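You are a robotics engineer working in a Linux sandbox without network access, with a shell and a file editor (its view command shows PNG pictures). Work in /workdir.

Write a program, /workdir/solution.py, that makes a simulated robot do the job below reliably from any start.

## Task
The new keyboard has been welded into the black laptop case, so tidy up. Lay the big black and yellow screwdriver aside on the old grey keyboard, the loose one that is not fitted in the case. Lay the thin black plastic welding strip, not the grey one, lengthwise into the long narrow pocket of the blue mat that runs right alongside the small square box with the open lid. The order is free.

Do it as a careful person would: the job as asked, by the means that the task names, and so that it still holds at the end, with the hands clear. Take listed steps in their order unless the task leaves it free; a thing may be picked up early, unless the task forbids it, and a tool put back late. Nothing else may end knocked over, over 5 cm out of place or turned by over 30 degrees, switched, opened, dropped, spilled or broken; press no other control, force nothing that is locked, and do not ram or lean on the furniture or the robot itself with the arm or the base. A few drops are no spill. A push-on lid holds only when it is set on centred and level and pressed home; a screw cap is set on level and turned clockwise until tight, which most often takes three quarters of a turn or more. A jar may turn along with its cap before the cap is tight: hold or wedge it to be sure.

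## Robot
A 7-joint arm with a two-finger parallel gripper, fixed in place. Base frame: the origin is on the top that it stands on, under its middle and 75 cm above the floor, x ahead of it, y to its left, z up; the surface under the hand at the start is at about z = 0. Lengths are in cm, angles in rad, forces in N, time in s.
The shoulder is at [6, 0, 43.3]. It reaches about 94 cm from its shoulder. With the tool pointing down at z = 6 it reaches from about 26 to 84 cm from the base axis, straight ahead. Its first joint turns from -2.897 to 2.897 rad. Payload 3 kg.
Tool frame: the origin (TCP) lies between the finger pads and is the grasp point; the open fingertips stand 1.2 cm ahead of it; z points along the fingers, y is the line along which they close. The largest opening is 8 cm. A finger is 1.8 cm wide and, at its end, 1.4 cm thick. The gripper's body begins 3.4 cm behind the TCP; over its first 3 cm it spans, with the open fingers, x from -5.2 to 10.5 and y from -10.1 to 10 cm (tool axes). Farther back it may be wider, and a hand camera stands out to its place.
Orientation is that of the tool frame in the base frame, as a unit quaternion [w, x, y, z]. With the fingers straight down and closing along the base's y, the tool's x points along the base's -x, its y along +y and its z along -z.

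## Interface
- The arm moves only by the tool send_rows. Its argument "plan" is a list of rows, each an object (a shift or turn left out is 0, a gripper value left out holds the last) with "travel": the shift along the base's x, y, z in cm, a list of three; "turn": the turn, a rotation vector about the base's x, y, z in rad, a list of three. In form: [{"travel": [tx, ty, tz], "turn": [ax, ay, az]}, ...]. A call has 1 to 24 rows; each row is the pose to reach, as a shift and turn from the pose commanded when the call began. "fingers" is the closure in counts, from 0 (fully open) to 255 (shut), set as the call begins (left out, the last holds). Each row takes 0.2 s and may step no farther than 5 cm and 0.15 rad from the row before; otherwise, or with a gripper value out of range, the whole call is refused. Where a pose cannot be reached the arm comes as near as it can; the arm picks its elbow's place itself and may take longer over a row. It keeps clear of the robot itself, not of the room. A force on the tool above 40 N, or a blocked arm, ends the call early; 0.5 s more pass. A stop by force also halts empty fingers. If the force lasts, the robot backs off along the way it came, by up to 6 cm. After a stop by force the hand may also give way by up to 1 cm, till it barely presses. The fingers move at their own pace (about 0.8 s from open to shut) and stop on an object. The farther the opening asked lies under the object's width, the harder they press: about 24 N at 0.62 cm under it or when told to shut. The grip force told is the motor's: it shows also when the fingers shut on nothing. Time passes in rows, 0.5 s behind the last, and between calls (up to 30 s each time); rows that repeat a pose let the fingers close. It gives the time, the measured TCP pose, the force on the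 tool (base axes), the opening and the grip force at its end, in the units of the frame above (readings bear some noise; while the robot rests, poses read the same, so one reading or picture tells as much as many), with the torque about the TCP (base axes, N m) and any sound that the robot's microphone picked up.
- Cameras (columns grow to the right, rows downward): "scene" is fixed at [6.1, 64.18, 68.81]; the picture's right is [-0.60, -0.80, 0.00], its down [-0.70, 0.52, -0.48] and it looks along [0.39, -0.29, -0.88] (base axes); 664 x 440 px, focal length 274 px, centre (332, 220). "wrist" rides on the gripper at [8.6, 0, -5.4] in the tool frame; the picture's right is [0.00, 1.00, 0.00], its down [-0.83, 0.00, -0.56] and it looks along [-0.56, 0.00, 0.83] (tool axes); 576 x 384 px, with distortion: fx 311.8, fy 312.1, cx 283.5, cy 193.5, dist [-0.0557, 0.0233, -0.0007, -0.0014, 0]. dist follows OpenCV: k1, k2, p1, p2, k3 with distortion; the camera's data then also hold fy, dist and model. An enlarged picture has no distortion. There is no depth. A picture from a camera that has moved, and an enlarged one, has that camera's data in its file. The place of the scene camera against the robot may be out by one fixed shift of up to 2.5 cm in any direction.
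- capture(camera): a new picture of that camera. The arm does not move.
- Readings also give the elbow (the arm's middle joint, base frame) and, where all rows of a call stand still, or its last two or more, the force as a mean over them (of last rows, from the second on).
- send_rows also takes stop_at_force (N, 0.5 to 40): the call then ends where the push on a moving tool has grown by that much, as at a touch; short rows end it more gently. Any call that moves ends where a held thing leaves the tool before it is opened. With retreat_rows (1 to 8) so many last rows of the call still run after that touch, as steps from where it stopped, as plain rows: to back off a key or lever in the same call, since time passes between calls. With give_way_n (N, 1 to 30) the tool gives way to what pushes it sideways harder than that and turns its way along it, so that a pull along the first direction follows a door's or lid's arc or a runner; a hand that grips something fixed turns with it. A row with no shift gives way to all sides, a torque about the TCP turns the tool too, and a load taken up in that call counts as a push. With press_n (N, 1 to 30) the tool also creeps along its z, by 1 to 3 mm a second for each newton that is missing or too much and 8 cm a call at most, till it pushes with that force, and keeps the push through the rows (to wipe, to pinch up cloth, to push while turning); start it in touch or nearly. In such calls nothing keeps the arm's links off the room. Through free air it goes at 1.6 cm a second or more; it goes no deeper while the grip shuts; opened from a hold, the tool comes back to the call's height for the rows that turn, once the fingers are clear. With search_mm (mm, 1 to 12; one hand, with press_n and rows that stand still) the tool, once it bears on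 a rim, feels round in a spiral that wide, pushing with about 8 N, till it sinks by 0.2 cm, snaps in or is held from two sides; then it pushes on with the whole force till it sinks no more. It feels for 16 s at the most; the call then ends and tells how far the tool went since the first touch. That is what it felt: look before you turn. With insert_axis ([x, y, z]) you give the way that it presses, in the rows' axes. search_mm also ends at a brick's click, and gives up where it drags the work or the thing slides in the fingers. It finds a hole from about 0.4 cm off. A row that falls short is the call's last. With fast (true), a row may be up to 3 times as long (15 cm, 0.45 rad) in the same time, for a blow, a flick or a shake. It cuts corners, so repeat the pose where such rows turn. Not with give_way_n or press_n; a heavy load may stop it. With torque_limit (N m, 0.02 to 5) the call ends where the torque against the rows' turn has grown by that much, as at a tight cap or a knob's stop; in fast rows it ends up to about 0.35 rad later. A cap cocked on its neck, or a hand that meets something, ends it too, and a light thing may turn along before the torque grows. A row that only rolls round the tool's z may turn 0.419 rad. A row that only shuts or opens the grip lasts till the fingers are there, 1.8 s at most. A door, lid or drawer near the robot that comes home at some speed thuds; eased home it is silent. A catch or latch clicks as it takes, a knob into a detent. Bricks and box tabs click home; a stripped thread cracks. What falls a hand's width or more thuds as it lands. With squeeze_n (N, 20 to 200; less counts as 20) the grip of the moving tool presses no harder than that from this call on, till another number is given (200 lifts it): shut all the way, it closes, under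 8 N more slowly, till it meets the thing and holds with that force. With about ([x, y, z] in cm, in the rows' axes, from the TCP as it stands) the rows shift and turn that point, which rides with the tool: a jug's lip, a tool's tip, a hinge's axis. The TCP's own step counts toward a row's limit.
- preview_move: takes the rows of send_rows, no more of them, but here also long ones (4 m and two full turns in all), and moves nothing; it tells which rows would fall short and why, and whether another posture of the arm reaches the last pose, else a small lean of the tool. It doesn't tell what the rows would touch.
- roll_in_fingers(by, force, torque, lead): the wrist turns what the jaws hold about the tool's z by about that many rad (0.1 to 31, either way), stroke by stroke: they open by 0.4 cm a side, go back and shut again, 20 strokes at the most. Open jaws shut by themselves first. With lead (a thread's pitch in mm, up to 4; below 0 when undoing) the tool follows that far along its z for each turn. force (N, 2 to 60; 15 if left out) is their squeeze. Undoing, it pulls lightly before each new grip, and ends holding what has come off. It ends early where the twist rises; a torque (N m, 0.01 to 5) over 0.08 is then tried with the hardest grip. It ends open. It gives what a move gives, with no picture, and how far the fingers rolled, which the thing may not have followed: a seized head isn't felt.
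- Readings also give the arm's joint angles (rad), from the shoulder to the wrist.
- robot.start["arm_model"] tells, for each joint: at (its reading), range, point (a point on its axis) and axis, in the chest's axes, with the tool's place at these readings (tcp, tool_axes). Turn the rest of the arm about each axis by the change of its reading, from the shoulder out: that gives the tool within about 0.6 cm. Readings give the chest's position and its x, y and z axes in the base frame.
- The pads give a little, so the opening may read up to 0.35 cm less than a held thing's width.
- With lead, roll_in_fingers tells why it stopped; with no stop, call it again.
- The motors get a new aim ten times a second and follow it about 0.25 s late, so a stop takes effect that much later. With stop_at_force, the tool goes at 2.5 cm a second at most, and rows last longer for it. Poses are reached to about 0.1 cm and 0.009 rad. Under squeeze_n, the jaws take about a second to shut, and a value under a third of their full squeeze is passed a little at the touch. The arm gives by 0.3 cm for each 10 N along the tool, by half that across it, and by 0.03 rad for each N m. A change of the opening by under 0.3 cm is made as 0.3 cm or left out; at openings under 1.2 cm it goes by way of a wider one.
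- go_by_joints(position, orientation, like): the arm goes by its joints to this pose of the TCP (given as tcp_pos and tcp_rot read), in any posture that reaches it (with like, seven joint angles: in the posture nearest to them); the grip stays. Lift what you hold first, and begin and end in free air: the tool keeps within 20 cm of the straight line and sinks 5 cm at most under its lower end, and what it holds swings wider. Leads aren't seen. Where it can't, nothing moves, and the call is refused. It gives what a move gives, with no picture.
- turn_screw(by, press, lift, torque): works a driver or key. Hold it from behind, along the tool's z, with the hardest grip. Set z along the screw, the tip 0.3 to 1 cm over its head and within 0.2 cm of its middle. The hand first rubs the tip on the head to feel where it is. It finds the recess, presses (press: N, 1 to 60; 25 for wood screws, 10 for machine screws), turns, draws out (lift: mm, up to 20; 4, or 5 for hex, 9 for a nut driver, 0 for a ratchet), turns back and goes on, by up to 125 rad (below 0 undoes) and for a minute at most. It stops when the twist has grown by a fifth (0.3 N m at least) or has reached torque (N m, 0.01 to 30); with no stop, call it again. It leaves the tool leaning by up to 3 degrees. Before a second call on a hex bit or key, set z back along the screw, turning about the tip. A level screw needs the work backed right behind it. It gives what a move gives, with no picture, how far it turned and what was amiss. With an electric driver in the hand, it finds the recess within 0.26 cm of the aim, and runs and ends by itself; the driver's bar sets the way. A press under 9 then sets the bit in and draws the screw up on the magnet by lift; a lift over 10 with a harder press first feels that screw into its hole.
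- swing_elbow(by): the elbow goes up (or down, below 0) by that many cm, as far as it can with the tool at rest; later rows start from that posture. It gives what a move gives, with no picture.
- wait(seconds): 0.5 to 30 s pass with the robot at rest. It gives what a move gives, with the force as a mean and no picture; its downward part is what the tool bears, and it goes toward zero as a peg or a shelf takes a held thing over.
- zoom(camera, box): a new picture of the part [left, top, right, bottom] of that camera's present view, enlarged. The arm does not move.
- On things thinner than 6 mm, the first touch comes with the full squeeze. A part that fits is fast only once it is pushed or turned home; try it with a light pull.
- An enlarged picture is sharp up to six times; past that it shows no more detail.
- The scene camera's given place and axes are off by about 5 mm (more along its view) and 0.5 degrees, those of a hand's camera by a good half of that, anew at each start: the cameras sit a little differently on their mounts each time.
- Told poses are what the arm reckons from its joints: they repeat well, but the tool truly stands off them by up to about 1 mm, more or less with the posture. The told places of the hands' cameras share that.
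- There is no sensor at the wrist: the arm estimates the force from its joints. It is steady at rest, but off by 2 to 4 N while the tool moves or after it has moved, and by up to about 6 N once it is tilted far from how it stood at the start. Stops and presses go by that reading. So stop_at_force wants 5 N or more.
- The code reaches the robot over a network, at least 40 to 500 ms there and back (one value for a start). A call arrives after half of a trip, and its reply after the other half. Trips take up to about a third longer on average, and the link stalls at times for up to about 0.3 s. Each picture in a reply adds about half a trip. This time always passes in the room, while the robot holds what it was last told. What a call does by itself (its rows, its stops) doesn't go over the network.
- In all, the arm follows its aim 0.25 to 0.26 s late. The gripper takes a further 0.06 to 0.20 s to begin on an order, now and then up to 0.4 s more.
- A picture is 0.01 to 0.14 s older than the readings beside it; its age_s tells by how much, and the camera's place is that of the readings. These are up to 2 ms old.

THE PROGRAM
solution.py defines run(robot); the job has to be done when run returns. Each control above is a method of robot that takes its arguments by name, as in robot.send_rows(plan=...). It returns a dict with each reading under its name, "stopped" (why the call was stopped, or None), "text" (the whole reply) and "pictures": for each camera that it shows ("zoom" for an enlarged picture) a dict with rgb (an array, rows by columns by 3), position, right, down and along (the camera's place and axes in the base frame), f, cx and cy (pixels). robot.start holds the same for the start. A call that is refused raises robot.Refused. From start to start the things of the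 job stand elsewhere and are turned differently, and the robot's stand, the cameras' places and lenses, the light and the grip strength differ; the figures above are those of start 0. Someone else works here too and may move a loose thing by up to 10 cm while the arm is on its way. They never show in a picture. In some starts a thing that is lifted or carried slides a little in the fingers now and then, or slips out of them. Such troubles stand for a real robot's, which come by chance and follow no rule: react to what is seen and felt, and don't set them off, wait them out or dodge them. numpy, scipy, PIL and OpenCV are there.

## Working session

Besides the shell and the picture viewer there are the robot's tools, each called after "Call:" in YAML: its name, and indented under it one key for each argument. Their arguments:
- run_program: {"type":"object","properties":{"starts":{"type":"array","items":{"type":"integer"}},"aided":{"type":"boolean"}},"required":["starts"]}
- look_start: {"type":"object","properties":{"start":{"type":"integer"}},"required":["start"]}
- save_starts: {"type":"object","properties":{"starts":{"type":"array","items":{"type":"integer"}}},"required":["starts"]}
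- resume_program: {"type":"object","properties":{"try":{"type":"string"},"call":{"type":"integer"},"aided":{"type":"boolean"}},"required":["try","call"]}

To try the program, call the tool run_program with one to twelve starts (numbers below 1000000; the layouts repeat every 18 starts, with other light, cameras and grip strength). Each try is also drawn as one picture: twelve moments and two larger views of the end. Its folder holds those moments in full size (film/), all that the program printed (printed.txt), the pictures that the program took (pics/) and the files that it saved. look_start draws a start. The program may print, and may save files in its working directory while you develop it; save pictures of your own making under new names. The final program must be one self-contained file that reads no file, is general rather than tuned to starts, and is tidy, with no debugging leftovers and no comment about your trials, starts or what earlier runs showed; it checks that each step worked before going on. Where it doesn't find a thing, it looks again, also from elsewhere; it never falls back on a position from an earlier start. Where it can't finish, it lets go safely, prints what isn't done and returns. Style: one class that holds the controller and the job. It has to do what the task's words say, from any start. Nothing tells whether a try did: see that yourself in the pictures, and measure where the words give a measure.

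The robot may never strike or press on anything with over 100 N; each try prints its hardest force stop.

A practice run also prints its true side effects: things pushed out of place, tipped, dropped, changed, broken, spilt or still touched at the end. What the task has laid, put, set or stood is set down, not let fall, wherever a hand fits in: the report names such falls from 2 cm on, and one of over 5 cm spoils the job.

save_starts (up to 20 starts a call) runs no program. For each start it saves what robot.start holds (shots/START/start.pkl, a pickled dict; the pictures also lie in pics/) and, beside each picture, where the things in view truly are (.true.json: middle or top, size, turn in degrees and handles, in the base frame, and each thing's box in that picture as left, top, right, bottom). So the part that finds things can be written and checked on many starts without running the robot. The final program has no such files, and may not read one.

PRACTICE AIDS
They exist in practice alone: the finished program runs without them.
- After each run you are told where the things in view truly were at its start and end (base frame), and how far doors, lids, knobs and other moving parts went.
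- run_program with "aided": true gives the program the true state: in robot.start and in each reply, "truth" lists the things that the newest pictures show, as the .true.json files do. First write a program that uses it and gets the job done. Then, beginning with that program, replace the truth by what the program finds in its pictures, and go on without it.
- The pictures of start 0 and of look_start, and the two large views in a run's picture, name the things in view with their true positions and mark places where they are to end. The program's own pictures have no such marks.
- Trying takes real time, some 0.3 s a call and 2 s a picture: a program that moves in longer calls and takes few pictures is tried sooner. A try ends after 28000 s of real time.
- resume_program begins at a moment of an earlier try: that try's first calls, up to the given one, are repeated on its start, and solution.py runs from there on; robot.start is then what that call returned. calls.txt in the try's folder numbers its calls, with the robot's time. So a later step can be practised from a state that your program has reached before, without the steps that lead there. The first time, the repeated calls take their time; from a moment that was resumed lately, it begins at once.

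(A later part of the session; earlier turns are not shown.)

Call:
run_program:
  starts: [103,104,105,106,107,116,117,118,119,120,109,110]
  aided: true

```text
start 103: the program ran to its end; ended at 176 s after 101 calls; force stops 0; side effects: none; picture: runs/017_start103/film.png
truly, at the start (base frame, cm): big flat screwdriver middle [53.7, 9.0, 2.0], turned -115.0 degrees; old laptop keyboard middle [25.9, 43.9, 0.3], turned -7.0 degrees; black plastic strip middle [37.8, 8.2, 0.7], turned 74.0 degrees; long mat pocket top [36.7, 2.3, 0.2], turned 90.0 degrees; keyboard flat lead end middle [48.0, 23.6, 3.3], turned to -0.0 degrees (shut -25.0, open 150.0); keyboard flat lead middle [53.3, 25.4, 2.8], turned to -0.1 degrees (shut -25.0, open 150.0); new laptop keyboard middle [49.8, 10.7, 0.6], turned 90.0 degrees; laptop top case middle [52.9, 11.0, 0.6], turned 90.0 degrees; steel pry tool middle [39.6, 14.4, 0.4], turned 88.0 degrees; silicone repair mat middle [44.3, 11.7, 0.4], turned 90.0 degrees; pliers middle [55.1, 37.3, 0.8], turned 2.0 degrees; tweezers arm middle [33.0, 19.6, 1.1], turned to -0.0 degrees (shut 0.0, open 3.0); steel tweezers middle [33.0, 20.1, 0.6], turned 86.0 degrees; small screwdriver middle [28.9, 24.5, 1.7], turned -96.0 degrees; grey plastic strip middle [31.8, 9.2, 0.6], turned 83.0 degrees; second parts box lid middle [32.0, -1.6, 0.9], turned to -0.0 degrees (shut 0.0, open 186.0)
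truly, at the end (base frame, cm): big flat screwdriver middle [25.1, 44.2, 1.7], turned 168.0 degrees; old laptop keyboard middle [25.9, 43.9, 0.3], turned -7.0 degrees; black plastic strip middle [37.0, 2.3, 0.3], turned 90.0 degrees; long mat pocket top [36.7, 2.3, 0.2], turned 90.0 degrees; sponge middle [30.0, 61.0, 1.6]; insulating tape middle [20.0, 63.0, 1.0], turned 90.0 degrees; small screwdriver middle [28.9, 24.5, 1.7], turned -96.0 degrees; tip thermometer middle [44.0, 63.0, 1.6], turned 90.0 degrees; magnifying glass middle [20.0, 22.0, 0.9], turned 95.0 degrees; tweezers arm middle [33.0, 19.6, 1.1], turned to -0.0 degrees (shut 0.0, open 3.0); small wooden brush middle [0.0, 55.0, 0.4], turned 90.0 degrees; torch middle [18.0, 75.0, 2.2], turned 90.0 degrees; pliers middle [55.1, 37.3, 0.8], turned 2.0 degrees; steel tweezers middle [33.0, 20.1, 0.6], turned 86.0 degrees; keyboard flat lead end middle [48.0, 23.6, 3.2], turned to -0.1 degrees (shut -25.0, open 150.0); memory module middle [32.2, 80.0, 0.6], turned 90.0 degrees
truly, parts that move: keyboard flat lead end turns from -25 (shut) to 150 (open) degrees: -0 at the start, -0.1 to -0 on the way, -0.1 at the end; keyboard flat lead turns from -25 (shut) to 150 (open) degrees: -0.1 at the start, -0.7 to -0.1 on the way, -0.7 at the end; tweezers arm turns from 0 (shut) to 3 (open) degrees: -0 at the start, -0 to -0 on the way, -0 at the end; second parts box lid turns from 0 (shut) to 186 (open) degrees: -0 at the start, -0 to -0 on the way, -0 at the end; first parts box lid turns from 0 (shut) to 186 (open) degrees: -0 at the start, -0 to -0 on the way, -0 at the end; third parts box lid turns from 0 (shut) to 186 (open) degrees: 185.6 at the start, 185.6 to 185.8 on the way, 185.8 at the end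; thermometer switch turns from -12 (shut) to 12 (open) degrees: -12 at the start, -12 to -12 on the way, -12 at the end
Trouble: stopped in row 4: the held thing left the tool; the commanded pose is now the measured one
Trouble: stopped in row 4: the held thing left the tool; the commanded pose is now the measured one
Done: the screwdriver on the loose keyboard
Done: the black strip in the long pocket

start 104: the program ran to its end; ended at 124 s after 84 calls; force stops 0; side effects: none; picture: runs/017_start104/film.png
truly, at the start (base frame, cm): big flat screwdriver middle [53.7, 9.0, 2.0], turned -115.0 degrees; old laptop keyboard middle [27.4, 43.5, 0.3], turned -174.0 degrees; black plastic strip middle [37.8, 8.2, 0.7], turned 74.0 degrees; long mat pocket top [36.7, 2.3, 0.2], turned 90.0 degrees; new laptop keyboard middle [49.8, 10.7, 0.6], turned 90.0 degrees; laptop top case middle [52.9, 11.0, 0.6], turned 90.0 degrees; silicone repair mat middle [44.3, 11.7, 0.4], turned 90.0 degrees; keyboard flat lead end middle [48.0, 23.6, 3.3], turned to -0.0 degrees (shut -25.0, open 150.0); steel pry tool middle [39.6, 14.4, 0.4], turned 88.0 degrees; grey plastic strip middle [31.8, 9.2, 0.6], turned 83.0 degrees; keyboard flat lead middle [53.3, 25.4, 2.8], turned to -0.1 degrees (shut -25.0, open 150.0); second parts box lid middle [32.0, -1.6, 0.9], turned to -0.0 degrees (shut 0.0, open 186.0); tweezers arm middle [33.0, 19.6, 1.1], turned to -0.0 degrees (shut 0.0, open 3.0); first parts box lid middle [32.0, -6.1, 0.9], turned to -0.0 degrees (shut 0.0, open 186.0); steel tweezers middle [33.0, 20.1, 0.6], turned 86.0 degrees; green soldering iron middle [53.9, -15.0, 1.4], turned 108.0 degrees
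truly, at the end (base frame, cm): big flat screwdriver middle [27.3, 42.9, 1.7], turned -175.0 degrees; old laptop keyboard middle [27.4, 43.5, 0.3], turned -174.0 degrees; black plastic strip middle [37.0, 2.3, 0.3], turned 90.0 degrees; long mat pocket top [36.7, 2.3, 0.2], turned 90.0 degrees; sponge middle [30.0, 61.0, 1.6]; insulating tape middle [20.0, 63.0, 1.0], turned 90.0 degrees; small screwdriver middle [28.9, 24.5, 1.7], turned -96.0 degrees; tip thermometer middle [44.0, 63.0, 1.6], turned 90.0 degrees; magnifying glass middle [20.0, 22.0, 0.9], turned 95.0 degrees; thermometer switch middle [48.8, 65.3, 3.1], turned to -12.0 degrees (shut -12.0, open 12.0); pliers middle [55.1, 37.3, 0.8], turned 2.0 degrees; tweezers arm middle [33.0, 19.6, 1.1], turned to -0.0 degrees (shut 0.0, open 3.0); keyboard flat lead end middle [48.0, 23.6, 3.3], turned to -0.1 degrees (shut -25.0, open 150.0); steel tweezers middle [33.0, 20.1, 0.6], turned 86.0 degrees; keyboard flat lead middle [53.3, 25.4, 2.7], turned to -0.4 degrees (shut -25.0, open 150.0); small wooden brush middle [0.0, 55.0, 0.4], turned 90.0 degrees
truly, parts that move: keyboard flat lead end turns from -25 (shut) to 150 (open) degrees: -0 at the start, -0.1 to -0 on the way, -0.1 at the end; keyboard flat lead turns from -25 (shut) to 150 (open) degrees: -0.1 at the start, -0.4 to -0.1 on the way, -0.4 at the end; second parts box lid turns from 0 (shut) to 186 (open) degrees: -0 at the start, -0 to -0 on the way, -0 at the end; tweezers arm turns from 0 (shut) to 3 (open) degrees: -0 at the start, -0 to -0 on the way, -0 at the end; first parts box lid turns from 0 (shut) to 186 (open) degrees: -0 at the start, -0 to -0 on the way, -0 at the end; third parts box lid turns from 0 (shut) to 186 (open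) degrees: 185.6 at the start, 185.6 to 185.8 on the way, 185.8 at the end; thermometer switch turns from -12 (shut) to 12 (open) degrees: -12 at the start, -12 to -12 on the way, -12 at the end
Trouble: stopped in row 3: the held thing left the tool; the commanded pose is now the measured one
Done: the screwdriver on the loose keyboard
Done: the black strip in the long pocket

start 105: the program ran to its end; ended at 110 s after 71 calls; force stops 0; side effects: none; picture: runs/017_start105/film.png
truly, at the start (base frame, cm): big flat screwdriver middle [53.7, 9.0, 2.0], turned -115.0 degrees; old laptop keyboard middle [21.5, 42.8, 0.3], turned 8.0 degrees; black plastic strip middle [37.8, 8.2, 0.7], turned 74.0 degrees; long mat pocket top [36.7, 2.3, 0.2], turned 90.0 degrees; green soldering iron middle [53.9, -15.0, 1.4], turned 108.0 degrees; steel bracket middle [41.5, -14.2, 0.1], turned 90.0 degrees; new laptop keyboard middle [49.8, 10.7, 0.6], turned 90.0 degrees; laptop top case middle [52.9, 11.0, 0.6], turned 90.0 degrees; first parts box lid middle [32.0, -6.1, 0.9], turned to -0.0 degrees (shut 0.0, open 186.0); silicone repair mat middle [44.3, 11.7, 0.4], turned 90.0 degrees; second parts box lid middle [32.0, -1.6, 0.9], turned to -0.0 degrees (shut 0.0, open 186.0); steel pry tool middle [39.6, 14.4, 0.4], turned 88.0 degrees; grey plastic strip middle [31.8, 9.2, 0.6], turned 83.0 degrees; soldering iron stand middle [27.0, -16.1, 4.7], turned 63.0 degrees; keyboard flat lead end middle [48.0, 23.6, 3.3], turned to -0.0 degrees (shut -25.0, open 150.0); keyboard flat lead middle [53.3, 25.4, 2.8], turned to -0.1 degrees (shut -25.0, open 150.0)
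truly, at the end (base frame, cm): big flat screwdriver middle [20.9, 42.8, 1.7], turned -179.0 degrees; old laptop keyboard middle [21.5, 42.8, 0.3], turned 8.0 degrees; black plastic strip middle [37.0, 2.3, 0.3], turned 89.0 degrees; long mat pocket top [36.7, 2.3, 0.2], turned 90.0 degrees; sponge middle [30.0, 61.0, 1.6]; insulating tape middle [20.0, 63.0, 1.0], turned 90.0 degrees; small screwdriver middle [28.9, 24.5, 1.7], turned -96.0 degrees; magnifying glass middle [20.0, 22.0, 0.9], turned 95.0 degrees; small wooden brush middle [0.0, 55.0, 0.4], turned 90.0 degrees; tip thermometer middle [44.0, 63.0, 1.6], turned 90.0 degrees; tweezers arm middle [33.0, 19.6, 1.1], turned to -0.0 degrees (shut 0.0, open 3.0); torch middle [18.0, 75.0, 2.2], turned 90.0 degrees; steel tweezers middle [33.0, 20.1, 0.6], turned 86.0 degrees; keyboard flat lead end middle [48.0, 23.6, 3.3], turned to -0.1 degrees (shut -25.0, open 150.0); pliers middle [55.1, 37.3, 0.8], turned 2.0 degrees; keyboard flat lead middle [53.3, 25.4, 2.7], turned to -0.3 degrees (shut -25.0, open 150.0)
truly, parts that move: first parts box lid turns from 0 (shut) to 186 (open) degrees: -0 at the start, -0 to -0 on the way, -0 at the end; second parts box lid turns from 0 (shut) to 186 (open) degrees: -0 at the start, -0 to -0 on the way, -0 at the end; keyboard flat lead end turns from -25 (shut) to 150 (open) degrees: -0 at the start, -0.1 to -0 on the way, -0.1 at the end; keyboard flat lead turns from -25 (shut) to 150 (open) degrees: -0.1 at the start, -0.3 to -0.1 on the way, -0.3 at the end; tweezers arm turns from 0 (shut) to 3 (open) degrees: -0 at the start, -0 to -0 on the way, -0 at the end; third parts box lid turns from 0 (shut) to 186 (open) degrees: 185.6 at the start, 185.6 to 185.8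 on the way, 185.8 at the end
Trouble: the strip is no longer where it was
Done: the screwdriver on the loose keyboard
Done: the black strip in the long pocket

start 106: the program ran to its end; ended at 92 s after 65 calls; force stops 0; side effects: none; picture: runs/017_start106/film.png
truly, at the start (base frame, cm): big flat screwdriver middle [53.7, 9.0, 2.0], turned -115.0 degrees; old laptop keyboard middle [32.3, 47.2, 0.3], turned -179.0 degrees; black plastic strip middle [37.8, 8.2, 0.7], turned 74.0 degrees; long mat pocket top [36.7, 2.3, 0.2], turned 90.0 degrees; green soldering iron middle [53.9, -15.0, 1.4], turned 108.0 degrees; steel bracket middle [41.5, -14.2, 0.1], turned 90.0 degrees; first parts box lid middle [32.0, -6.1, 0.9], turned to -0.0 degrees (shut 0.0, open 186.0); soldering iron stand middle [27.0, -16.1, 4.7], turned 63.0 degrees; second parts box lid middle [32.0, -1.6, 0.9], turned to -0.0 degrees (shut 0.0, open 186.0); new laptop keyboard middle [49.8, 10.7, 0.6], turned 90.0 degrees; silicone repair mat middle [44.3, 11.7, 0.4], turned 90.0 degrees; third parts box lid middle [25.0, 2.5, 0.5], turned to 185.6 degrees (shut 0.0, open 186.0); laptop top case middle [52.9, 11.0, 0.6], turned 90.0 degrees; grey plastic strip middle [31.8, 9.2, 0.6], turned 83.0 degrees; steel pry tool middle [39.6, 14.4, 0.4], turned 88.0 degrees
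truly, at the end (base frame, cm): big flat screwdriver middle [31.7, 46.7, 1.7], turned 179.0 degrees; old laptop keyboard middle [32.3, 47.2, 0.3], turned -179.0 degrees; black plastic strip middle [36.9, 2.4, 0.3], turned 90.0 degrees; long mat pocket top [36.7, 2.3, 0.2], turned 90.0 degrees; sponge middle [30.0, 61.0, 1.6]; tip thermometer middle [44.0, 63.0, 1.6], turned 90.0 degrees; insulating tape middle [20.0, 63.0, 1.0], turned 90.0 degrees; small screwdriver middle [28.9, 24.5, 1.7], turned -96.0 degrees; pliers middle [55.1, 37.3, 0.8], turned 2.0 degrees; keyboard flat lead end middle [48.0, 23.6, 3.3], turned to -0.0 degrees (shut -25.0, open 150.0); magnifying glass middle [20.0, 22.0, 0.9], turned 95.0 degrees; keyboard flat lead middle [53.3, 25.4, 2.8], turned to -0.3 degrees (shut -25.0, open 150.0); tweezers arm middle [33.0, 19.6, 1.1], turned to -0.0 degrees (shut 0.0, open 3.0); steel tweezers middle [33.0, 20.1, 0.6], turned 86.0 degrees; torch middle [18.0, 75.0, 2.2], turned 90.0 degrees; memory module middle [27.4, 80.0, 0.6], turned 93.0 degrees
truly, parts that move: first parts box lid turns from 0 (shut) to 186 (open) degrees: -0 at the start, -0 to -0 on the way, -0 at the end; second parts box lid turns from 0 (shut) to 186 (open) degrees: -0 at the start, -0 to -0 on the way, -0 at the end; third parts box lid turns from 0 (shut) to 186 (open) degrees: 185.6 at the start, 185.6 to 185.8 on the way, 185.8 at the end; keyboard flat lead end turns from -25 (shut) to 150 (open) degrees: -0 at the start, -0 to -0 on the way, -0 at the end; keyboard flat lead turns from -25 (shut) to 150 (open) degrees: -0.1 at the start, -0.3 to -0.1 on the way, -0.3 at the end; tweezers arm turns from 0 (shut) to 3 (open) degrees: -0 at the start, -0 to -0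 on the way, -0 at the end; thermometer switch turns from -12 (shut) to 12 (open) degrees: -12 at the start, -12 to -12 on the way, -12 at the end
Done: the screwdriver on the loose keyboard
Done: the black strip in the long pocket

start 107: the program ran to its end; ended at 128 s after 68 calls; force stops 0; side effects: none; picture: runs/017_start107/film.png
truly, at the start (base frame, cm): big flat screwdriver middle [53.7, 9.0, 2.0], turned -115.0 degrees; old laptop keyboard middle [41.1, 48.2, 0.3], turned -176.0 degrees; black plastic strip middle [37.8, 8.1, 0.7], turned 74.0 degrees; long mat pocket top [36.7, 2.3, 0.2], turned 90.0 degrees; keyboard flat lead end middle [48.0, 23.5, 3.3], turned to -0.0 degrees (shut -25.0, open 150.0); keyboard flat lead middle [53.3, 25.3, 2.8], turned to -0.1 degrees (shut -25.0, open 150.0); steel pry tool middle [39.6, 14.4, 0.4], turned 88.0 degrees; silicone repair mat middle [44.3, 11.7, 0.4], turned 90.0 degrees; new laptop keyboard middle [49.8, 10.7, 0.6], turned 90.0 degrees; laptop top case middle [52.9, 11.0, 0.6], turned 90.0 degrees; tweezers arm middle [33.0, 19.6, 1.1], turned to -0.0 degrees (shut 0.0, open 3.0); steel tweezers middle [33.0, 20.1, 0.6], turned 86.0 degrees; grey plastic strip middle [31.8, 9.1, 0.6], turned 83.0 degrees; small screwdriver middle [28.9, 24.5, 1.7], turned -96.0 degrees; second parts box lid middle [32.0, -1.6, 0.9], turned to -0.0 degrees (shut 0.0, open 186.0); pliers middle [55.1, 37.2, 0.8], turned 2.0 degrees
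truly, at the end (base frame, cm): big flat screwdriver middle [41.0, 47.6, 1.7], turned -176.0 degrees; old laptop keyboard middle [41.1, 48.2, 0.3], turned -175.0 degrees; black plastic strip middle [37.0, 2.3, 0.3], turned 90.0 degrees; long mat pocket top [36.7, 2.3, 0.2], turned 90.0 degrees; tip thermometer middle [44.0, 63.0, 1.6], turned 90.0 degrees; sponge middle [30.0, 61.0, 1.6]; thermometer switch middle [48.8, 65.3, 3.1], turned to -12.0 degrees (shut -12.0, open 12.0); pliers middle [55.1, 37.2, 0.8], turned 2.0 degrees; keyboard flat lead end middle [48.0, 23.5, 3.3], turned to -0.1 degrees (shut -25.0, open 150.0); small screwdriver middle [28.9, 24.5, 1.7], turned -96.0 degrees; keyboard flat lead middle [53.3, 25.3, 2.7], turned to -0.4 degrees (shut -25.0, open 150.0); insulating tape middle [20.0, 63.0, 1.0], turned 90.0 degrees; tweezers arm middle [33.0, 19.6, 1.1], turned to -0.0 degrees (shut 0.0, open 3.0); steel tweezers middle [33.0, 20.1, 0.6], turned 86.0 degrees; magnifying glass middle [20.0, 22.0, 0.9], turned 95.0 degrees; steel pry tool middle [39.6, 14.4, 0.4], turned 88.0 degrees
truly, parts that move: keyboard flat lead end turns from -25 (shut) to 150 (open) degrees: -0 at the start, -0.1 to -0 on the way, -0.1 at the end; keyboard flat lead turns from -25 (shut) to 150 (open) degrees: -0.1 at the start, -0.4 to -0.1 on the way, -0.4 at the end; tweezers arm turns from 0 (shut) to 3 (open) degrees: -0 at the start, -0 to -0 on the way, -0 at the end; second parts box lid turns from 0 (shut) to 186 (open) degrees: -0 at the start, -0 to -0 on the way, -0 at the end; first parts box lid turns from 0 (shut) to 186 (open) degrees: -0 at the start, -0 to -0 on the way, -0 at the end; third parts box lid turns from 0 (shut) to 186 (open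) degrees: 185.6 at the start, 185.6 to 185.8 on the way, 185.8 at the end; thermometer switch turns from -12 (shut) to 12 (open) degrees: -12 at the start, -12 to -12 on the way, -12 at the end
Done: the screwdriver on the loose keyboard
Done: the black strip in the long pocket

start 116: the program ran to its end; ended at 173 s after 106 calls; force stops 0; side effects: none; picture: runs/017_start116/film.png
truly, at the start (base frame, cm): big flat screwdriver middle [53.7, 4.0, 2.0], turned -115.0 degrees; old laptop keyboard middle [28.5, 36.6, 0.3], turned 176.0 degrees; black plastic strip middle [37.8, 3.2, 0.7], turned 74.0 degrees; long mat pocket top [36.7, -2.7, 0.2], turned 90.0 degrees; new laptop keyboard middle [49.8, 5.7, 0.6], turned 90.0 degrees; laptop top case middle [52.9, 6.0, 0.6], turned 90.0 degrees; green soldering iron middle [53.9, -20.0, 1.4], turned 108.0 degrees; silicone repair mat middle [44.3, 6.7, 0.4], turned 90.0 degrees; steel bracket middle [41.5, -19.2, 0.1], turned 90.0 degrees; second parts box lid middle [32.0, -6.6, 0.9], turned to -0.0 degrees (shut 0.0, open 186.0); first parts box lid middle [32.0, -11.1, 0.9], turned to -0.0 degrees (shut 0.0, open 186.0); steel pry tool middle [39.6, 9.4, 0.4], turned 88.0 degrees; grey plastic strip middle [31.8, 4.2, 0.6], turned 83.0 degrees; keyboard flat lead end middle [48.0, 18.6, 3.3], turned to -0.0 degrees (shut -25.0, open 150.0); keyboard flat lead middle [53.3, 20.4, 2.8], turned to -0.1 degrees (shut -25.0, open 150.0); third parts box lid middle [25.0, -2.5, 0.5], turned to 185.6 degrees (shut 0.0, open 186.0)
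truly, at the end (base frame, cm): big flat screwdriver middle [27.8, 36.1, 1.7], turned 178.0 degrees; old laptop keyboard middle [28.5, 36.6, 0.3], turned 176.0 degrees; black plastic strip middle [37.0, -2.8, 0.3], turned 90.0 degrees; sponge middle [30.0, 56.0, 1.6]; small screwdriver middle [28.9, 19.5, 1.7], turned -96.0 degrees; insulating tape middle [20.0, 58.0, 1.0], turned 90.0 degrees; tip thermometer middle [44.0, 58.0, 1.6], turned 90.0 degrees; magnifying glass middle [20.0, 17.0, 0.9], turned 95.0 degrees; tweezers arm middle [33.0, 14.6, 1.1], turned to -0.0 degrees (shut 0.0, open 3.0); pliers middle [55.1, 32.3, 0.8], turned 2.0 degrees; keyboard flat lead end middle [48.0, 18.6, 3.1], turned to -0.2 degrees (shut -25.0, open 150.0); thermometer switch middle [48.8, 60.3, 3.1], turned to -12.0 degrees (shut -12.0, open 12.0); steel tweezers middle [33.0, 15.1, 0.6], turned 86.0 degrees; keyboard flat lead middle [53.2, 20.4, 2.7], turned to -1.3 degrees (shut -25.0, open 150.0); steel pry tool middle [39.6, 9.4, 0.4], turned 88.0 degrees; plastic chip middle [35.5, 8.4, 0.3], turned 98.0 degrees
truly, parts that move: second parts box lid turns from 0 (shut) to 186 (open) degrees: -0 at the start, -0 to -0 on the way, -0 at the end; first parts box lid turns from 0 (shut) to 186 (open) degrees: -0 at the start, -0 to -0 on the way, -0 at the end; keyboard flat lead end turns from -25 (shut) to 150 (open) degrees: -0 at the start, -0.2 to -0 on the way, -0.2 at the end; keyboard flat lead turns from -25 (shut) to 150 (open) degrees: -0.1 at the start, -1.3 to -0.1 on the way, -1.3 at the end; third parts box lid turns from 0 (shut) to 186 (open) degrees: 185.6 at the start, 185.6 to 185.8 on the way, 185.8 at the end; tweezers arm turns from 0 (shut)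 to 3 (open) degrees: -0 at the start, -0 to -0 on the way, -0 at the end; thermometer switch turns from -12 (shut) to 12 (open) degrees: -12 at the start, -12 to -12 on the way, -12 at the end
Trouble: stopped in row 4: the held thing left the tool; the commanded pose is now the measured one
Trouble: the fingers met something beside the strip
Done: the screwdriver on the loose keyboard
Done: the black strip in the long pocket

start 117: the program ran to its end; ended at 113 s after 64 calls; force stops 0; side effects: none; picture: runs/017_start117/film.png
truly, at the start (base frame, cm): big flat screwdriver middle [53.7, 9.0, 2.0], turned -115.0 degrees; old laptop keyboard middle [23.2, 46.1, 0.3], turned 178.0 degrees; black plastic strip middle [37.8, 8.2, 0.7], turned 74.0 degrees; long mat pocket top [36.7, 2.3, 0.2], turned 90.0 degrees; keyboard flat lead end middle [48.0, 23.6, 3.3], turned to -0.0 degrees (shut -25.0, open 150.0); keyboard flat lead middle [53.3, 25.4, 2.8], turned to -0.1 degrees (shut -25.0, open 150.0); pliers middle [55.1, 37.3, 0.8], turned 2.0 degrees; small screwdriver middle [28.9, 24.5, 1.7], turned -96.0 degrees; tweezers arm middle [33.0, 19.6, 1.1], turned to -0.0 degrees (shut 0.0, open 3.0); steel pry tool middle [39.6, 14.4, 0.4], turned 88.0 degrees; steel tweezers middle [33.0, 20.1, 0.6], turned 86.0 degrees; new laptop keyboard middle [49.8, 10.7, 0.6], turned 90.0 degrees; silicone repair mat middle [44.3, 11.7, 0.4], turned 90.0 degrees; laptop top case middle [52.9, 11.0, 0.6], turned 90.0 degrees; grey plastic strip middle [31.8, 9.2, 0.6], turned 83.0 degrees; magnifying glass middle [20.0, 22.0, 0.9], turned 95.0 degrees
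truly, at the end (base frame, cm): big flat screwdriver middle [22.8, 45.5, 1.7], turned 177.0 degrees; old laptop keyboard middle [23.2, 46.1, 0.3], turned 178.0 degrees; sponge middle [30.0, 61.0, 1.6]; insulating tape middle [20.0, 63.0, 1.0], turned 90.0 degrees; small screwdriver middle [28.9, 24.5, 1.7], turned -96.0 degrees; tip thermometer middle [44.0, 63.0, 1.6], turned 90.0 degrees; magnifying glass middle [20.0, 22.0, 0.9], turned 95.0 degrees; small wooden brush middle [0.0, 55.0, 0.4], turned 90.0 degrees; torch middle [18.0, 75.0, 2.2], turned 90.0 degrees; memory module middle [27.4, 80.0, 0.6], turned 93.0 degrees; tweezers arm middle [33.0, 19.6, 1.1], turned to -0.0 degrees (shut 0.0, open 3.0); steel tweezers middle [33.0, 20.1, 0.6], turned 86.0 degrees; memory module middle [32.2, 80.0, 0.6], turned 90.0 degrees; pliers middle [55.1, 37.3, 0.8], turned 2.0 degrees; memory module middle [37.0, 80.0, 0.6], turned 87.0 degrees; keyboard flat lead end middle [48.0, 23.6, 3.3], turned to -0.1 degrees (shut -25.0, open 150.0)
truly, parts that move: keyboard flat lead end turns from -25 (shut) to 150 (open) degrees: -0 at the start, -0.1 to -0 on the way, -0.1 at the end; keyboard flat lead turns from -25 (shut) to 150 (open) degrees: -0.1 at the start, -0.3 to -0.1 on the way, -0.3 at the end; tweezers arm turns from 0 (shut) to 3 (open) degrees: -0 at the start, -0 to -0 on the way, -0 at the end; second parts box lid turns from 0 (shut) to 186 (open) degrees: -0 at the start, -0 to -0 on the way, -0 at the end; first parts box lid turns from 0 (shut) to 186 (open) degrees: -0 at the start, -0 to -0 on the way, -0 at the end; third parts box lid turns from 0 (shut) to 186 (open) degrees: 185.6 at the start, 185.6 to 185.8 on the way, 185.8 at the end
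Done: the screwdriver on the loose keyboard
Done: the black strip in the long pocket

start 118: the program ran to its end; ended at 132 s after 78 calls; force stops 0; side effects: none; picture: runs/017_start118/film.png
truly, at the start (base frame, cm): big flat screwdriver middle [53.7, 9.0, 2.0], turned -115.0 degrees; old laptop keyboard middle [55.6, 50.3, 0.3], turned -178.0 degrees; black plastic strip middle [37.8, 8.1, 0.7], turned 74.0 degrees; long mat pocket top [36.7, 2.3, 0.2], turned 90.0 degrees; keyboard flat lead end middle [48.0, 23.5, 3.3], turned to -0.0 degrees (shut -25.0, open 150.0); new laptop keyboard middle [49.8, 10.7, 0.6], turned 90.0 degrees; laptop top case middle [52.9, 11.0, 0.6], turned 90.0 degrees; keyboard flat lead middle [53.3, 25.3, 2.8], turned to -0.1 degrees (shut -25.0, open 150.0); silicone repair mat middle [44.3, 11.7, 0.4], turned 90.0 degrees; steel pry tool middle [39.6, 14.4, 0.4], turned 88.0 degrees; tweezers arm middle [33.0, 19.6, 1.1], turned to -0.0 degrees (shut 0.0, open 3.0); grey plastic strip middle [31.8, 9.1, 0.6], turned 83.0 degrees; second parts box lid middle [32.0, -1.6, 0.9], turned to -0.0 degrees (shut 0.0, open 186.0); pliers middle [55.1, 37.2, 0.8], turned 2.0 degrees; small screwdriver middle [28.9, 24.5, 1.7], turned -96.0 degrees; first parts box lid middle [32.0, -6.1, 0.9], turned to -0.0 degrees (shut 0.0, open 186.0)
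truly, at the end (base frame, cm): big flat screwdriver middle [55.5, 50.2, 1.7], turned 177.0 degrees; old laptop keyboard middle [55.6, 50.3, 0.3], turned -178.0 degrees; black plastic strip middle [37.0, 2.4, 0.3], turned 90.0 degrees; long mat pocket top [36.7, 2.3, 0.2], turned 90.0 degrees; pliers middle [55.1, 37.2, 0.8], turned 2.0 degrees; keyboard flat lead middle [53.3, 25.3, 2.7], turned to -0.5 degrees (shut -25.0, open 150.0); keyboard flat lead end middle [48.0, 23.5, 3.3], turned to -0.1 degrees (shut -25.0, open 150.0); thermometer switch middle [48.8, 65.3, 3.1], turned to -12.0 degrees (shut -12.0, open 12.0); tip thermometer middle [44.0, 63.0, 1.6], turned 90.0 degrees; sponge middle [30.0, 61.0, 1.6]; small screwdriver middle [28.9, 24.5, 1.7], turned -96.0 degrees; tweezers arm middle [33.0, 19.6, 1.1], turned to -0.0 degrees (shut 0.0, open 3.0); steel pry tool middle [39.6, 14.4, 0.4], turned 88.0 degrees; laptop top case middle [53.0, 11.0, 0.6], turned 90.0 degrees; new laptop keyboard middle [49.9, 10.7, 0.6], turned 90.0 degrees; silicone repair mat middle [44.3, 11.7, 0.4], turned 90.0 degrees
truly, parts that move: keyboard flat lead end turns from -25 (shut) to 150 (open) degrees: -0 at the start, -0.1 to -0 on the way, -0.1 at the end; keyboard flat lead turns from -25 (shut) to 150 (open) degrees: -0.1 at the start, -0.5 to -0.1 on the way, -0.5 at the end; tweezers arm turns from 0 (shut) to 3 (open) degrees: -0 at the start, -0 to -0 on the way, -0 at the end; second parts box lid turns from 0 (shut) to 186 (open) degrees: -0 at the start, -0 to -0 on the way, -0 at the end; first parts box lid turns from 0 (shut) to 186 (open) degrees: -0 at the start, -0 to -0 on the way, -0 at the end; third parts box lid turns from 0 (shut) to 186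 (open) degrees: 185.6 at the start, 185.6 to 185.8 on the way, 185.8 at the end; thermometer switch turns from -12 (shut) to 12 (open) degrees: -12 at the start, -12 to -12 on the way, -12 at the end
Trouble: the strip is no longer where it was
Done: the screwdriver on the loose keyboard
Done: the black strip in the long pocket

start 119: the program ran to its end; ended at 98 s after 60 calls; force stops 0; side effects: none; picture: runs/017_start119/film.png
truly, at the start (base frame, cm): big flat screwdriver middle [53.7, 9.0, 2.0], turned -115.0 degrees; old laptop keyboard middle [27.0, 46.3, 0.3], turned 179.0 degrees; black plastic strip middle [37.8, 8.2, 0.7], turned 74.0 degrees; long mat pocket top [36.7, 2.3, 0.2], turned 90.0 degrees; keyboard flat lead end middle [48.0, 23.6, 3.3], turned to -0.0 degrees (shut -25.0, open 150.0); keyboard flat lead middle [53.3, 25.4, 2.8], turned to -0.1 degrees (shut -25.0, open 150.0); pliers middle [55.1, 37.3, 0.8], turned 2.0 degrees; small screwdriver middle [28.9, 24.5, 1.7], turned -96.0 degrees; tweezers arm middle [33.0, 19.6, 1.1], turned to -0.0 degrees (shut 0.0, open 3.0); steel tweezers middle [33.0, 20.1, 0.6], turned 86.0 degrees; steel pry tool middle [39.6, 14.4, 0.4], turned 88.0 degrees; silicone repair mat middle [44.3, 11.7, 0.4], turned 90.0 degrees; new laptop keyboard middle [49.8, 10.7, 0.6], turned 90.0 degrees; laptop top case middle [52.9, 11.0, 0.6], turned 90.0 degrees; magnifying glass middle [20.0, 22.0, 0.9], turned 95.0 degrees; grey plastic strip middle [31.8, 9.2, 0.6], turned 83.0 degrees
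truly, at the end (base frame, cm): big flat screwdriver middle [26.6, 45.7, 1.7], turned 178.0 degrees; old laptop keyboard middle [27.0, 46.3, 0.3], turned 179.0 degrees; black plastic strip middle [37.0, 2.3, 0.3], turned 90.0 degrees; long mat pocket top [36.7, 2.3, 0.2], turned 90.0 degrees; sponge middle [30.0, 61.0, 1.6]; insulating tape middle [20.0, 63.0, 1.0], turned 90.0 degrees; tip thermometer middle [44.0, 63.0, 1.6], turned 90.0 degrees; small screwdriver middle [28.9, 24.5, 1.7], turned -96.0 degrees; magnifying glass middle [20.0, 22.0, 0.9], turned 95.0 degrees; torch middle [18.0, 75.0, 2.2], turned 90.0 degrees; pliers middle [55.1, 37.3, 0.8], turned 2.0 degrees; tweezers arm middle [32.9, 19.6, 1.1], turned to -0.0 degrees (shut 0.0, open 3.0); small wooden brush middle [0.0, 55.0, 0.4], turned 90.0 degrees; keyboard flat lead end middle [48.0, 23.6, 3.2], turned to -0.1 degrees (shut -25.0, open 150.0); steel tweezers middle [33.0, 20.1, 0.6], turned 86.0 degrees; memory module middle [27.4, 80.0, 0.6], turned 93.0 degrees
truly, parts that move: keyboard flat lead end turns from -25 (shut) to 150 (open) degrees: -0 at the start, -0.1 to -0 on the way, -0.1 at the end; keyboard flat lead turns from -25 (shut) to 150 (open) degrees: -0.1 at the start, -0.3 to -0.1 on the way, -0.3 at the end; tweezers arm turns from 0 (shut) to 3 (open) degrees: -0 at the start, -0 to -0 on the way, -0 at the end; second parts box lid turns from 0 (shut) to 186 (open) degrees: -0 at the start, -0 to -0 on the way, -0 at the end; first parts box lid turns from 0 (shut) to 186 (open) degrees: -0 at the start, -0 to -0 on the way, -0 at the end; third parts box lid turns from 0 (shut) to 186 (open) degrees: 185.8 at the start, 185.8 to 185.8 on the way, 185.8 at the end
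Done: the screwdriver on the loose keyboard
Done: the black strip in the long pocket

start 120: the program ran to its end; ended at 167 s after 88 calls; force stops 0; side effects: none; picture: runs/017_start120/film.png
truly, at the start (base frame, cm): big flat screwdriver middle [53.7, 9.0, 2.0], turned -115.0 degrees; old laptop keyboard middle [26.2, 49.1, 0.3], turned -3.0 degrees; black plastic strip middle [37.8, 8.1, 0.7], turned 74.0 degrees; long mat pocket top [36.7, 2.3, 0.2], turned 90.0 degrees; green soldering iron middle [53.9, -15.0, 1.4], turned 108.0 degrees; steel bracket middle [41.5, -14.2, 0.1], turned 90.0 degrees; first parts box lid middle [32.0, -6.1, 0.9], turned to -0.0 degrees (shut 0.0, open 186.0); soldering iron stand middle [27.0, -16.1, 4.7], turned 63.0 degrees; second parts box lid middle [32.0, -1.6, 0.9], turned to -0.0 degrees (shut 0.0, open 186.0); new laptop keyboard middle [49.8, 10.7, 0.6], turned 90.0 degrees; silicone repair mat middle [44.3, 11.7, 0.4], turned 90.0 degrees; third parts box lid middle [25.0, 2.5, 0.5], turned to 185.6 degrees (shut 0.0, open 186.0); laptop top case middle [52.9, 11.0, 0.6], turned 90.0 degrees; grey plastic strip middle [31.8, 9.1, 0.6], turned 83.0 degrees; steel pry tool middle [39.6, 14.4, 0.4], turned 88.0 degrees
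truly, at the end (base frame, cm): big flat screwdriver middle [25.5, 49.3, 1.7], turned 169.0 degrees; old laptop keyboard middle [26.2, 49.1, 0.3], turned -2.0 degrees; black plastic strip middle [37.0, 2.3, 0.3], turned 90.0 degrees; long mat pocket top [36.7, 2.3, 0.2], turned 90.0 degrees; sponge middle [30.0, 61.0, 1.6]; insulating tape middle [20.0, 63.0, 1.0], turned 90.0 degrees; tip thermometer middle [44.0, 63.0, 1.6], turned 90.0 degrees; torch middle [18.0, 75.0, 2.2], turned 90.0 degrees; small screwdriver middle [28.9, 24.5, 1.7], turned -96.0 degrees; small wooden brush middle [0.0, 55.0, 0.4], turned 90.0 degrees; magnifying glass middle [20.0, 22.0, 0.9], turned 95.0 degrees; pliers middle [55.1, 37.2, 0.8], turned 2.0 degrees; tweezers arm middle [33.0, 19.6, 1.1], turned to -0.0 degrees (shut 0.0, open 3.0); steel tweezers middle [33.0, 20.1, 0.6], turned 86.0 degrees; keyboard flat lead end middle [48.0, 23.5, 3.2], turned to -0.2 degrees (shut -25.0, open 150.0); alcohol dispenser middle [17.5, 88.0, 4.6], turned 90.0 degrees
truly, parts that move: first parts box lid turns from 0 (shut) to 186 (open) degrees: -0 at the start, -0 to -0 on the way, -0 at the end; second parts box lid turns from 0 (shut) to 186 (open) degrees: -0 at the start, -0 to -0 on the way, -0 at the end; third parts box lid turns from 0 (shut) to 186 (open) degrees: 185.6 at the start, 185.6 to 185.8 on the way, 185.8 at the end; keyboard flat lead end turns from -25 (shut) to 150 (open) degrees: -0 at the start, -0.2 to -0 on the way, -0.2 at the end; tweezers arm turns from 0 (shut) to 3 (open) degrees: -0 at the start, -0 to -0 on the way, -0 at the end; keyboard flat lead turns from -25 (shut) to 150 (open) degrees: -0.1 at the start, -0.6 to -0.1 on the way, -0.6 at the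 end
Trouble: stopped in row 4: the held thing left the tool; the commanded pose is now the measured one
Done: the screwdriver on the loose keyboard
Done: the black strip in the long pocket

start 109: the program ran to its end; ended at 100 s after 60 calls; force stops 0; side effects: none; picture: runs/017_start109/film.png
truly, at the start (base frame, cm): big flat screwdriver middle [53.7, 4.0, 2.0], turned -115.0 degrees; old laptop keyboard middle [28.7, 40.2, 0.3], turned 170.0 degrees; black plastic strip middle [37.8, 3.2, 0.7], turned 74.0 degrees; long mat pocket top [36.7, -2.7, 0.2], turned 90.0 degrees; keyboard flat lead end middle [48.0, 18.6, 3.3], turned to -0.0 degrees (shut -25.0, open 150.0); keyboard flat lead middle [53.3, 20.4, 2.8], turned to -0.1 degrees (shut -25.0, open 150.0); laptop top case middle [52.9, 6.0, 0.6], turned 90.0 degrees; new laptop keyboard middle [49.8, 5.7, 0.6], turned 90.0 degrees; pliers middle [55.1, 32.3, 0.8], turned 2.0 degrees; steel pry tool middle [39.6, 9.4, 0.4], turned 88.0 degrees; silicone repair mat middle [44.3, 6.7, 0.4], turned 90.0 degrees; tweezers arm middle [33.0, 14.6, 1.1], turned to -0.0 degrees (shut 0.0, open 3.0); small screwdriver middle [28.9, 19.5, 1.7], turned -96.0 degrees; grey plastic strip middle [31.8, 4.2, 0.6], turned 83.0 degrees; second parts box lid middle [32.0, -6.6, 0.9], turned to -0.0 degrees (shut 0.0, open 186.0); magnifying glass middle [20.0, 17.0, 0.9], turned 95.0 degrees
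truly, at the end (base frame, cm): big flat screwdriver middle [28.2, 39.6, 1.7], turned 169.0 degrees; old laptop keyboard middle [28.7, 40.2, 0.3], turned 170.0 degrees; black plastic strip middle [37.0, -2.7, 0.3], turned 90.0 degrees; long mat pocket top [36.7, -2.7, 0.2], turned 90.0 degrees; sponge middle [30.0, 56.0, 1.6]; insulating tape middle [20.0, 58.0, 1.0], turned 90.0 degrees; tip thermometer middle [44.0, 58.0, 1.6], turned 90.0 degrees; small screwdriver middle [28.9, 19.5, 1.7], turned -96.0 degrees; thermometer switch middle [48.8, 60.3, 3.1], turned to -12.0 degrees (shut -12.0, open 12.0); pliers middle [55.1, 32.3, 0.8], turned 2.0 degrees; magnifying glass middle [20.0, 17.0, 0.9], turned 95.0 degrees; keyboard flat lead end middle [48.0, 18.6, 3.3], turned to -0.1 degrees (shut -25.0, open 150.0); tweezers arm middle [33.0, 14.6, 1.1], turned to -0.0 degrees (shut 0.0, open 3.0); steel tweezers middle [33.0, 15.1, 0.6], turned 86.0 degrees; torch middle [18.0, 70.0, 2.2], turned 90.0 degrees; keyboard flat lead middle [53.3, 20.4, 2.7], turned to -0.5 degrees (shut -25.0, open 150.0)
truly, parts that move: keyboard flat lead end turns from -25 (shut) to 150 (open) degrees: -0 at the start, -0.1 to -0 on the way, -0.1 at the end; keyboard flat lead turns from -25 (shut) to 150 (open) degrees: -0.1 at the start, -0.5 to -0.1 on the way, -0.5 at the end; tweezers arm turns from 0 (shut) to 3 (open) degrees: -0 at the start, -0 to -0 on the way, -0 at the end; second parts box lid turns from 0 (shut) to 186 (open) degrees: -0 at the start, -0 to -0 on the way, -0 at the end; first parts box lid turns from 0 (shut) to 186 (open) degrees: -0 at the start, -0 to -0 on the way, -0 at the end; third parts box lid turns from 0 (shut) to 186 (open) degrees: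 185.6 at the start, 185.6 to 185.8 on the way, 185.8 at the end; thermometer switch turns from -12 (shut) to 12 (open) degrees: -12 at the start, -12 to -12 on the way, -12 at the end
Done: the screwdriver on the loose keyboard
Done: the black strip in the long pocket

start 110: the program ran to its end; ended at 129 s after 73 calls; force stops 0; side effects: none; picture: runs/017_start110/film.png
truly, at the start (base frame, cm): big flat screwdriver middle [53.7, 9.0, 2.0], turned -115.0 degrees; old laptop keyboard middle [43.5, 49.1, 0.3], turned -178.0 degrees; black plastic strip middle [37.8, 8.2, 0.7], turned 74.0 degrees; long mat pocket top [36.7, 2.3, 0.2], turned 90.0 degrees; green soldering iron middle [53.9, -15.0, 1.4], turned 108.0 degrees; steel bracket middle [41.5, -14.2, 0.1], turned 90.0 degrees; first parts box lid middle [32.0, -6.1, 0.9], turned to -0.0 degrees (shut 0.0, open 186.0); second parts box lid middle [32.0, -1.6, 0.9], turned to -0.0 degrees (shut 0.0, open 186.0); soldering iron stand middle [27.0, -16.1, 4.7], turned 63.0 degrees; new laptop keyboard middle [49.8, 10.7, 0.6], turned 90.0 degrees; silicone repair mat middle [44.3, 11.7, 0.4], turned 90.0 degrees; laptop top case middle [52.9, 11.0, 0.6], turned 90.0 degrees; grey plastic strip middle [31.8, 9.2, 0.6], turned 83.0 degrees; third parts box lid middle [25.0, 2.5, 0.5], turned to 185.6 degrees (shut 0.0, open 186.0); steel pry tool middle [39.6, 14.4, 0.4], turned 88.0 degrees
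truly, at the end (base frame, cm): big flat screwdriver middle [43.4, 48.7, 1.7], turned 180.0 degrees; old laptop keyboard middle [43.5, 49.1, 0.3], turned -178.0 degrees; black plastic strip middle [37.0, 2.3, 0.3], turned 90.0 degrees; long mat pocket top [36.7, 2.3, 0.2], turned 90.0 degrees; tip thermometer middle [44.0, 63.0, 1.6], turned 90.0 degrees; pliers middle [55.1, 37.3, 0.8], turned 2.0 degrees; thermometer switch middle [48.8, 65.3, 3.1], turned to -12.0 degrees (shut -12.0, open 12.0); sponge middle [30.0, 61.0, 1.6]; keyboard flat lead end middle [48.0, 23.6, 3.2], turned to -0.1 degrees (shut -25.0, open 150.0); keyboard flat lead middle [53.2, 25.4, 2.7], turned to -1.0 degrees (shut -25.0, open 150.0); small screwdriver middle [28.9, 24.5, 1.7], turned -96.0 degrees; insulating tape middle [20.0, 63.0, 1.0], turned 90.0 degrees; tweezers arm middle [33.0, 19.6, 1.1], turned to -0.0 degrees (shut 0.0, open 3.0); magnifying glass middle [20.0, 22.0, 0.9], turned 95.0 degrees; steel pry tool middle [39.6, 14.4, 0.4], turned 88.0 degrees; memory module middle [37.0, 80.0, 0.6], turned 87.0 degrees
truly, parts that move: first parts box lid turns from 0 (shut) to 186 (open) degrees: -0 at the start, -0 to -0 on the way, -0 at the end; second parts box lid turns from 0 (shut) to 186 (open) degrees: -0 at the start, -0 to -0 on the way, -0 at the end; third parts box lid turns from 0 (shut) to 186 (open) degrees: 185.6 at the start, 185.6 to 185.8 on the way, 185.8 at the end; keyboard flat lead end turns from -25 (shut) to 150 (open) degrees: -0 at the start, -0.1 to -0 on the way, -0.1 at the end; keyboard flat lead turns from -25 (shut) to 150 (open) degrees: -0.1 at the start, -1 to -0.1 on the way, -1 at the end; tweezers arm turns from 0 (shut) to 3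 (open) degrees: -0 at the start, -0 to -0 on the way, -0 at the end; thermometer switch turns from -12 (shut) to 12 (open) degrees: -12 at the start, -12 to -12 on the way, -12 at the end
Trouble: the strip is no longer where it was
Done: the screwdriver on the loose keyboard
Done: the black strip in the long pocket
```

```bash
cd /workdir; for i in 103 104 105 107 116 117 118 120 110; do echo == $i; grep -E "Trouble|touch|NOTE|nudge|release|unflip|track_keyb" runs/017_start$i/log.txt | sed -E 's/\(array\(\[[-0-9., ]+\]\), np.float64.*//; s/ +/ /g' | cut -c1-130;  grep -E "look" runs/017_start$i/log.txt | grep black | tail -1 | sed -E "s/.*black pla/strip/; s/\('old.*//"; done
```

```text
== 103
Trouble: stopped in row 4: the held thing left the tool; the commanded pose is now the measured one
[38] release (array([55.73, 13.39, 6.04]), 
Trouble: stopped in row 4: the held thing left the tool; the commanded pose is now the measured one
[74] release (array([55.81, 13.56, 6.07]), 
[112] track_keyboard [25.35 43.95 3.02]
[117] touch [29.76 43.66 2.11] [0.1, 0.8, 1.2]
[117] lower_to_touch (array([29.76, 43.66, 2.11]), 
[120] release (array([29.76, 43.66, 2.11]), 
[161] release (array([37.02, 2.92, 2.06]), 
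strip', [37.0, 2.3, 0.3], 90.0, 0) 
== 104
[37] track_keyboard [27.45 43.3 0.1 ]
[42] touch [31.94 43.87 2.06] [2.0, -0.5, -1.7]
[42] lower_to_touch (array([31.94, 43.87, 2.06]), 
[45] release (array([31.94, 43.88, 2.06]), 
Trouble: stopped in row 3: the held thing left the tool; the commanded pose is now the measured one
[80] release (array([37.99, 9.06, 2.53]), 
[111] release (array([36.98, 3.52, 2.12]), 
strip', [37.0, 2.3, 0.3], 90.0, 0) 
== 105
[36] track_keyboard [21.2 42.95 0.1 ]
[41] touch [25.5 43.34 2.03] [0.7, -0.9, -1.5]
[41] lower_to_touch (array([25.5 , 43.34, 2.03]), 
[44] release (array([25.5 , 43.34, 2.03]), 
Trouble: the strip is no longer where it was
[97] release (array([36.94, 3.57, 2.15]), 
strip', [37.0, 2.3, 0.3], 89.0, 0) 
== 107
[48] track_keyboard [41.1 47.9 0.09]
[54] touch [45.66 48.38 2.03] [0.4, -1.1, 1.5]
[54] lower_to_touch (array([45.66, 48.38, 2.03]), 
[57] release (array([45.66, 48.38, 2.03]), 
[112] release (array([36.92, 2.92, 2.09]), 
strip', [37.0, 2.3, 0.3], 90.0, 0) 
== 116
Trouble: stopped in row 4: the held thing left the tool; the commanded pose is now the measured one
[40] release (array([55.71, 8.31, 6.01]), 
[77] track_keyboard [28.2 36.5 3.09]
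[82] touch [32.56 36.08 2.19] [-0.9, 1.0, 1.0]
[82] lower_to_touch (array([32.56, 36.08, 2.19]), 
[84] release (array([32.56, 36.09, 2.19]), 
[112] touch [37.8 3.57 2.03] [-0.7, 0.3, 0.0]
[113] touch [37.79 3.56 2.04] [-1.5, -0.2, -0.8]
Trouble: the fingers met something beside the strip
[159] release (array([37.01, -1.94, 2.12]), 
strip', [37.0, -2.8, 0.3], 90.0, 0) 
== 117
[44] track_keyboard [22.9 45.8 -0.03]
[50] touch [27.59 45.79 2.04] [-1.5, -0.1, -1.9]
[50] lower_to_touch (array([27.59, 45.79, 2.04]), 
[52] release (array([27.6 , 45.79, 2.04]), 
[98] release (array([36.92, 3.31, 2.06]), 
strip', [36.9, 2.3, 0.3], 90.0, 0) 
== 118
[41] track_keyboard [55.85 50.1 0.03]
[47] touch [60.32 50.39 2.08] [-1.3, -1.7, 1.1]
[47] lower_to_touch (array([60.32, 50.39, 2.08]), 
[50] release (array([60.32, 50.4 , 2.08]), 
Trouble: the strip is no longer where it was
[115] touch [37.01 3.73 2.05] [-0.1, -0.2, 2.6]
[118] release (array([37.01, 3.73, 2.05]), 
strip', [37.0, 2.4, 0.3], 90.0, 0) 
== 120
Trouble: stopped in row 4: the held thing left the tool; the commanded pose is now the measured one
[44] release (array([55.78, 13.22, 6.07]), 
[86] track_keyboard [25.7 49.3 3.09]
[92] touch [30.04 48.83 2.19] [0.5, -1.2, -1.0]
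[92] lower_to_touch (array([30.04, 48.83, 2.19]), 
[95] release (array([30.03, 48.83, 2.19]), 
[129] touch [38.04 8.59 1.83] [-0.5, 0.3, -0.3]
[147] touch [36.96 2.8 2.03] [0.1, -0.4, 0.3]
[150] release (array([37.01, 2.78, 2.03]), 
strip', [37.0, 2.3, 0.3], 90.0, 0) 
== 110
[43] track_keyboard [43.6 48.7 0.05]
[49] touch [48.24 49.04 2.03] [1.5, 0.3, 0.3]
[49] lower_to_touch (array([48.24, 49.04, 2.03]), 
[51] release (array([48.24, 49.04, 2.03]), 
Trouble: the strip is no longer where it was
[114] release (array([36.92, 4.57, 2.02]), 
strip', [37.0, 2.3, 0.3], 90.0, 0) 
```

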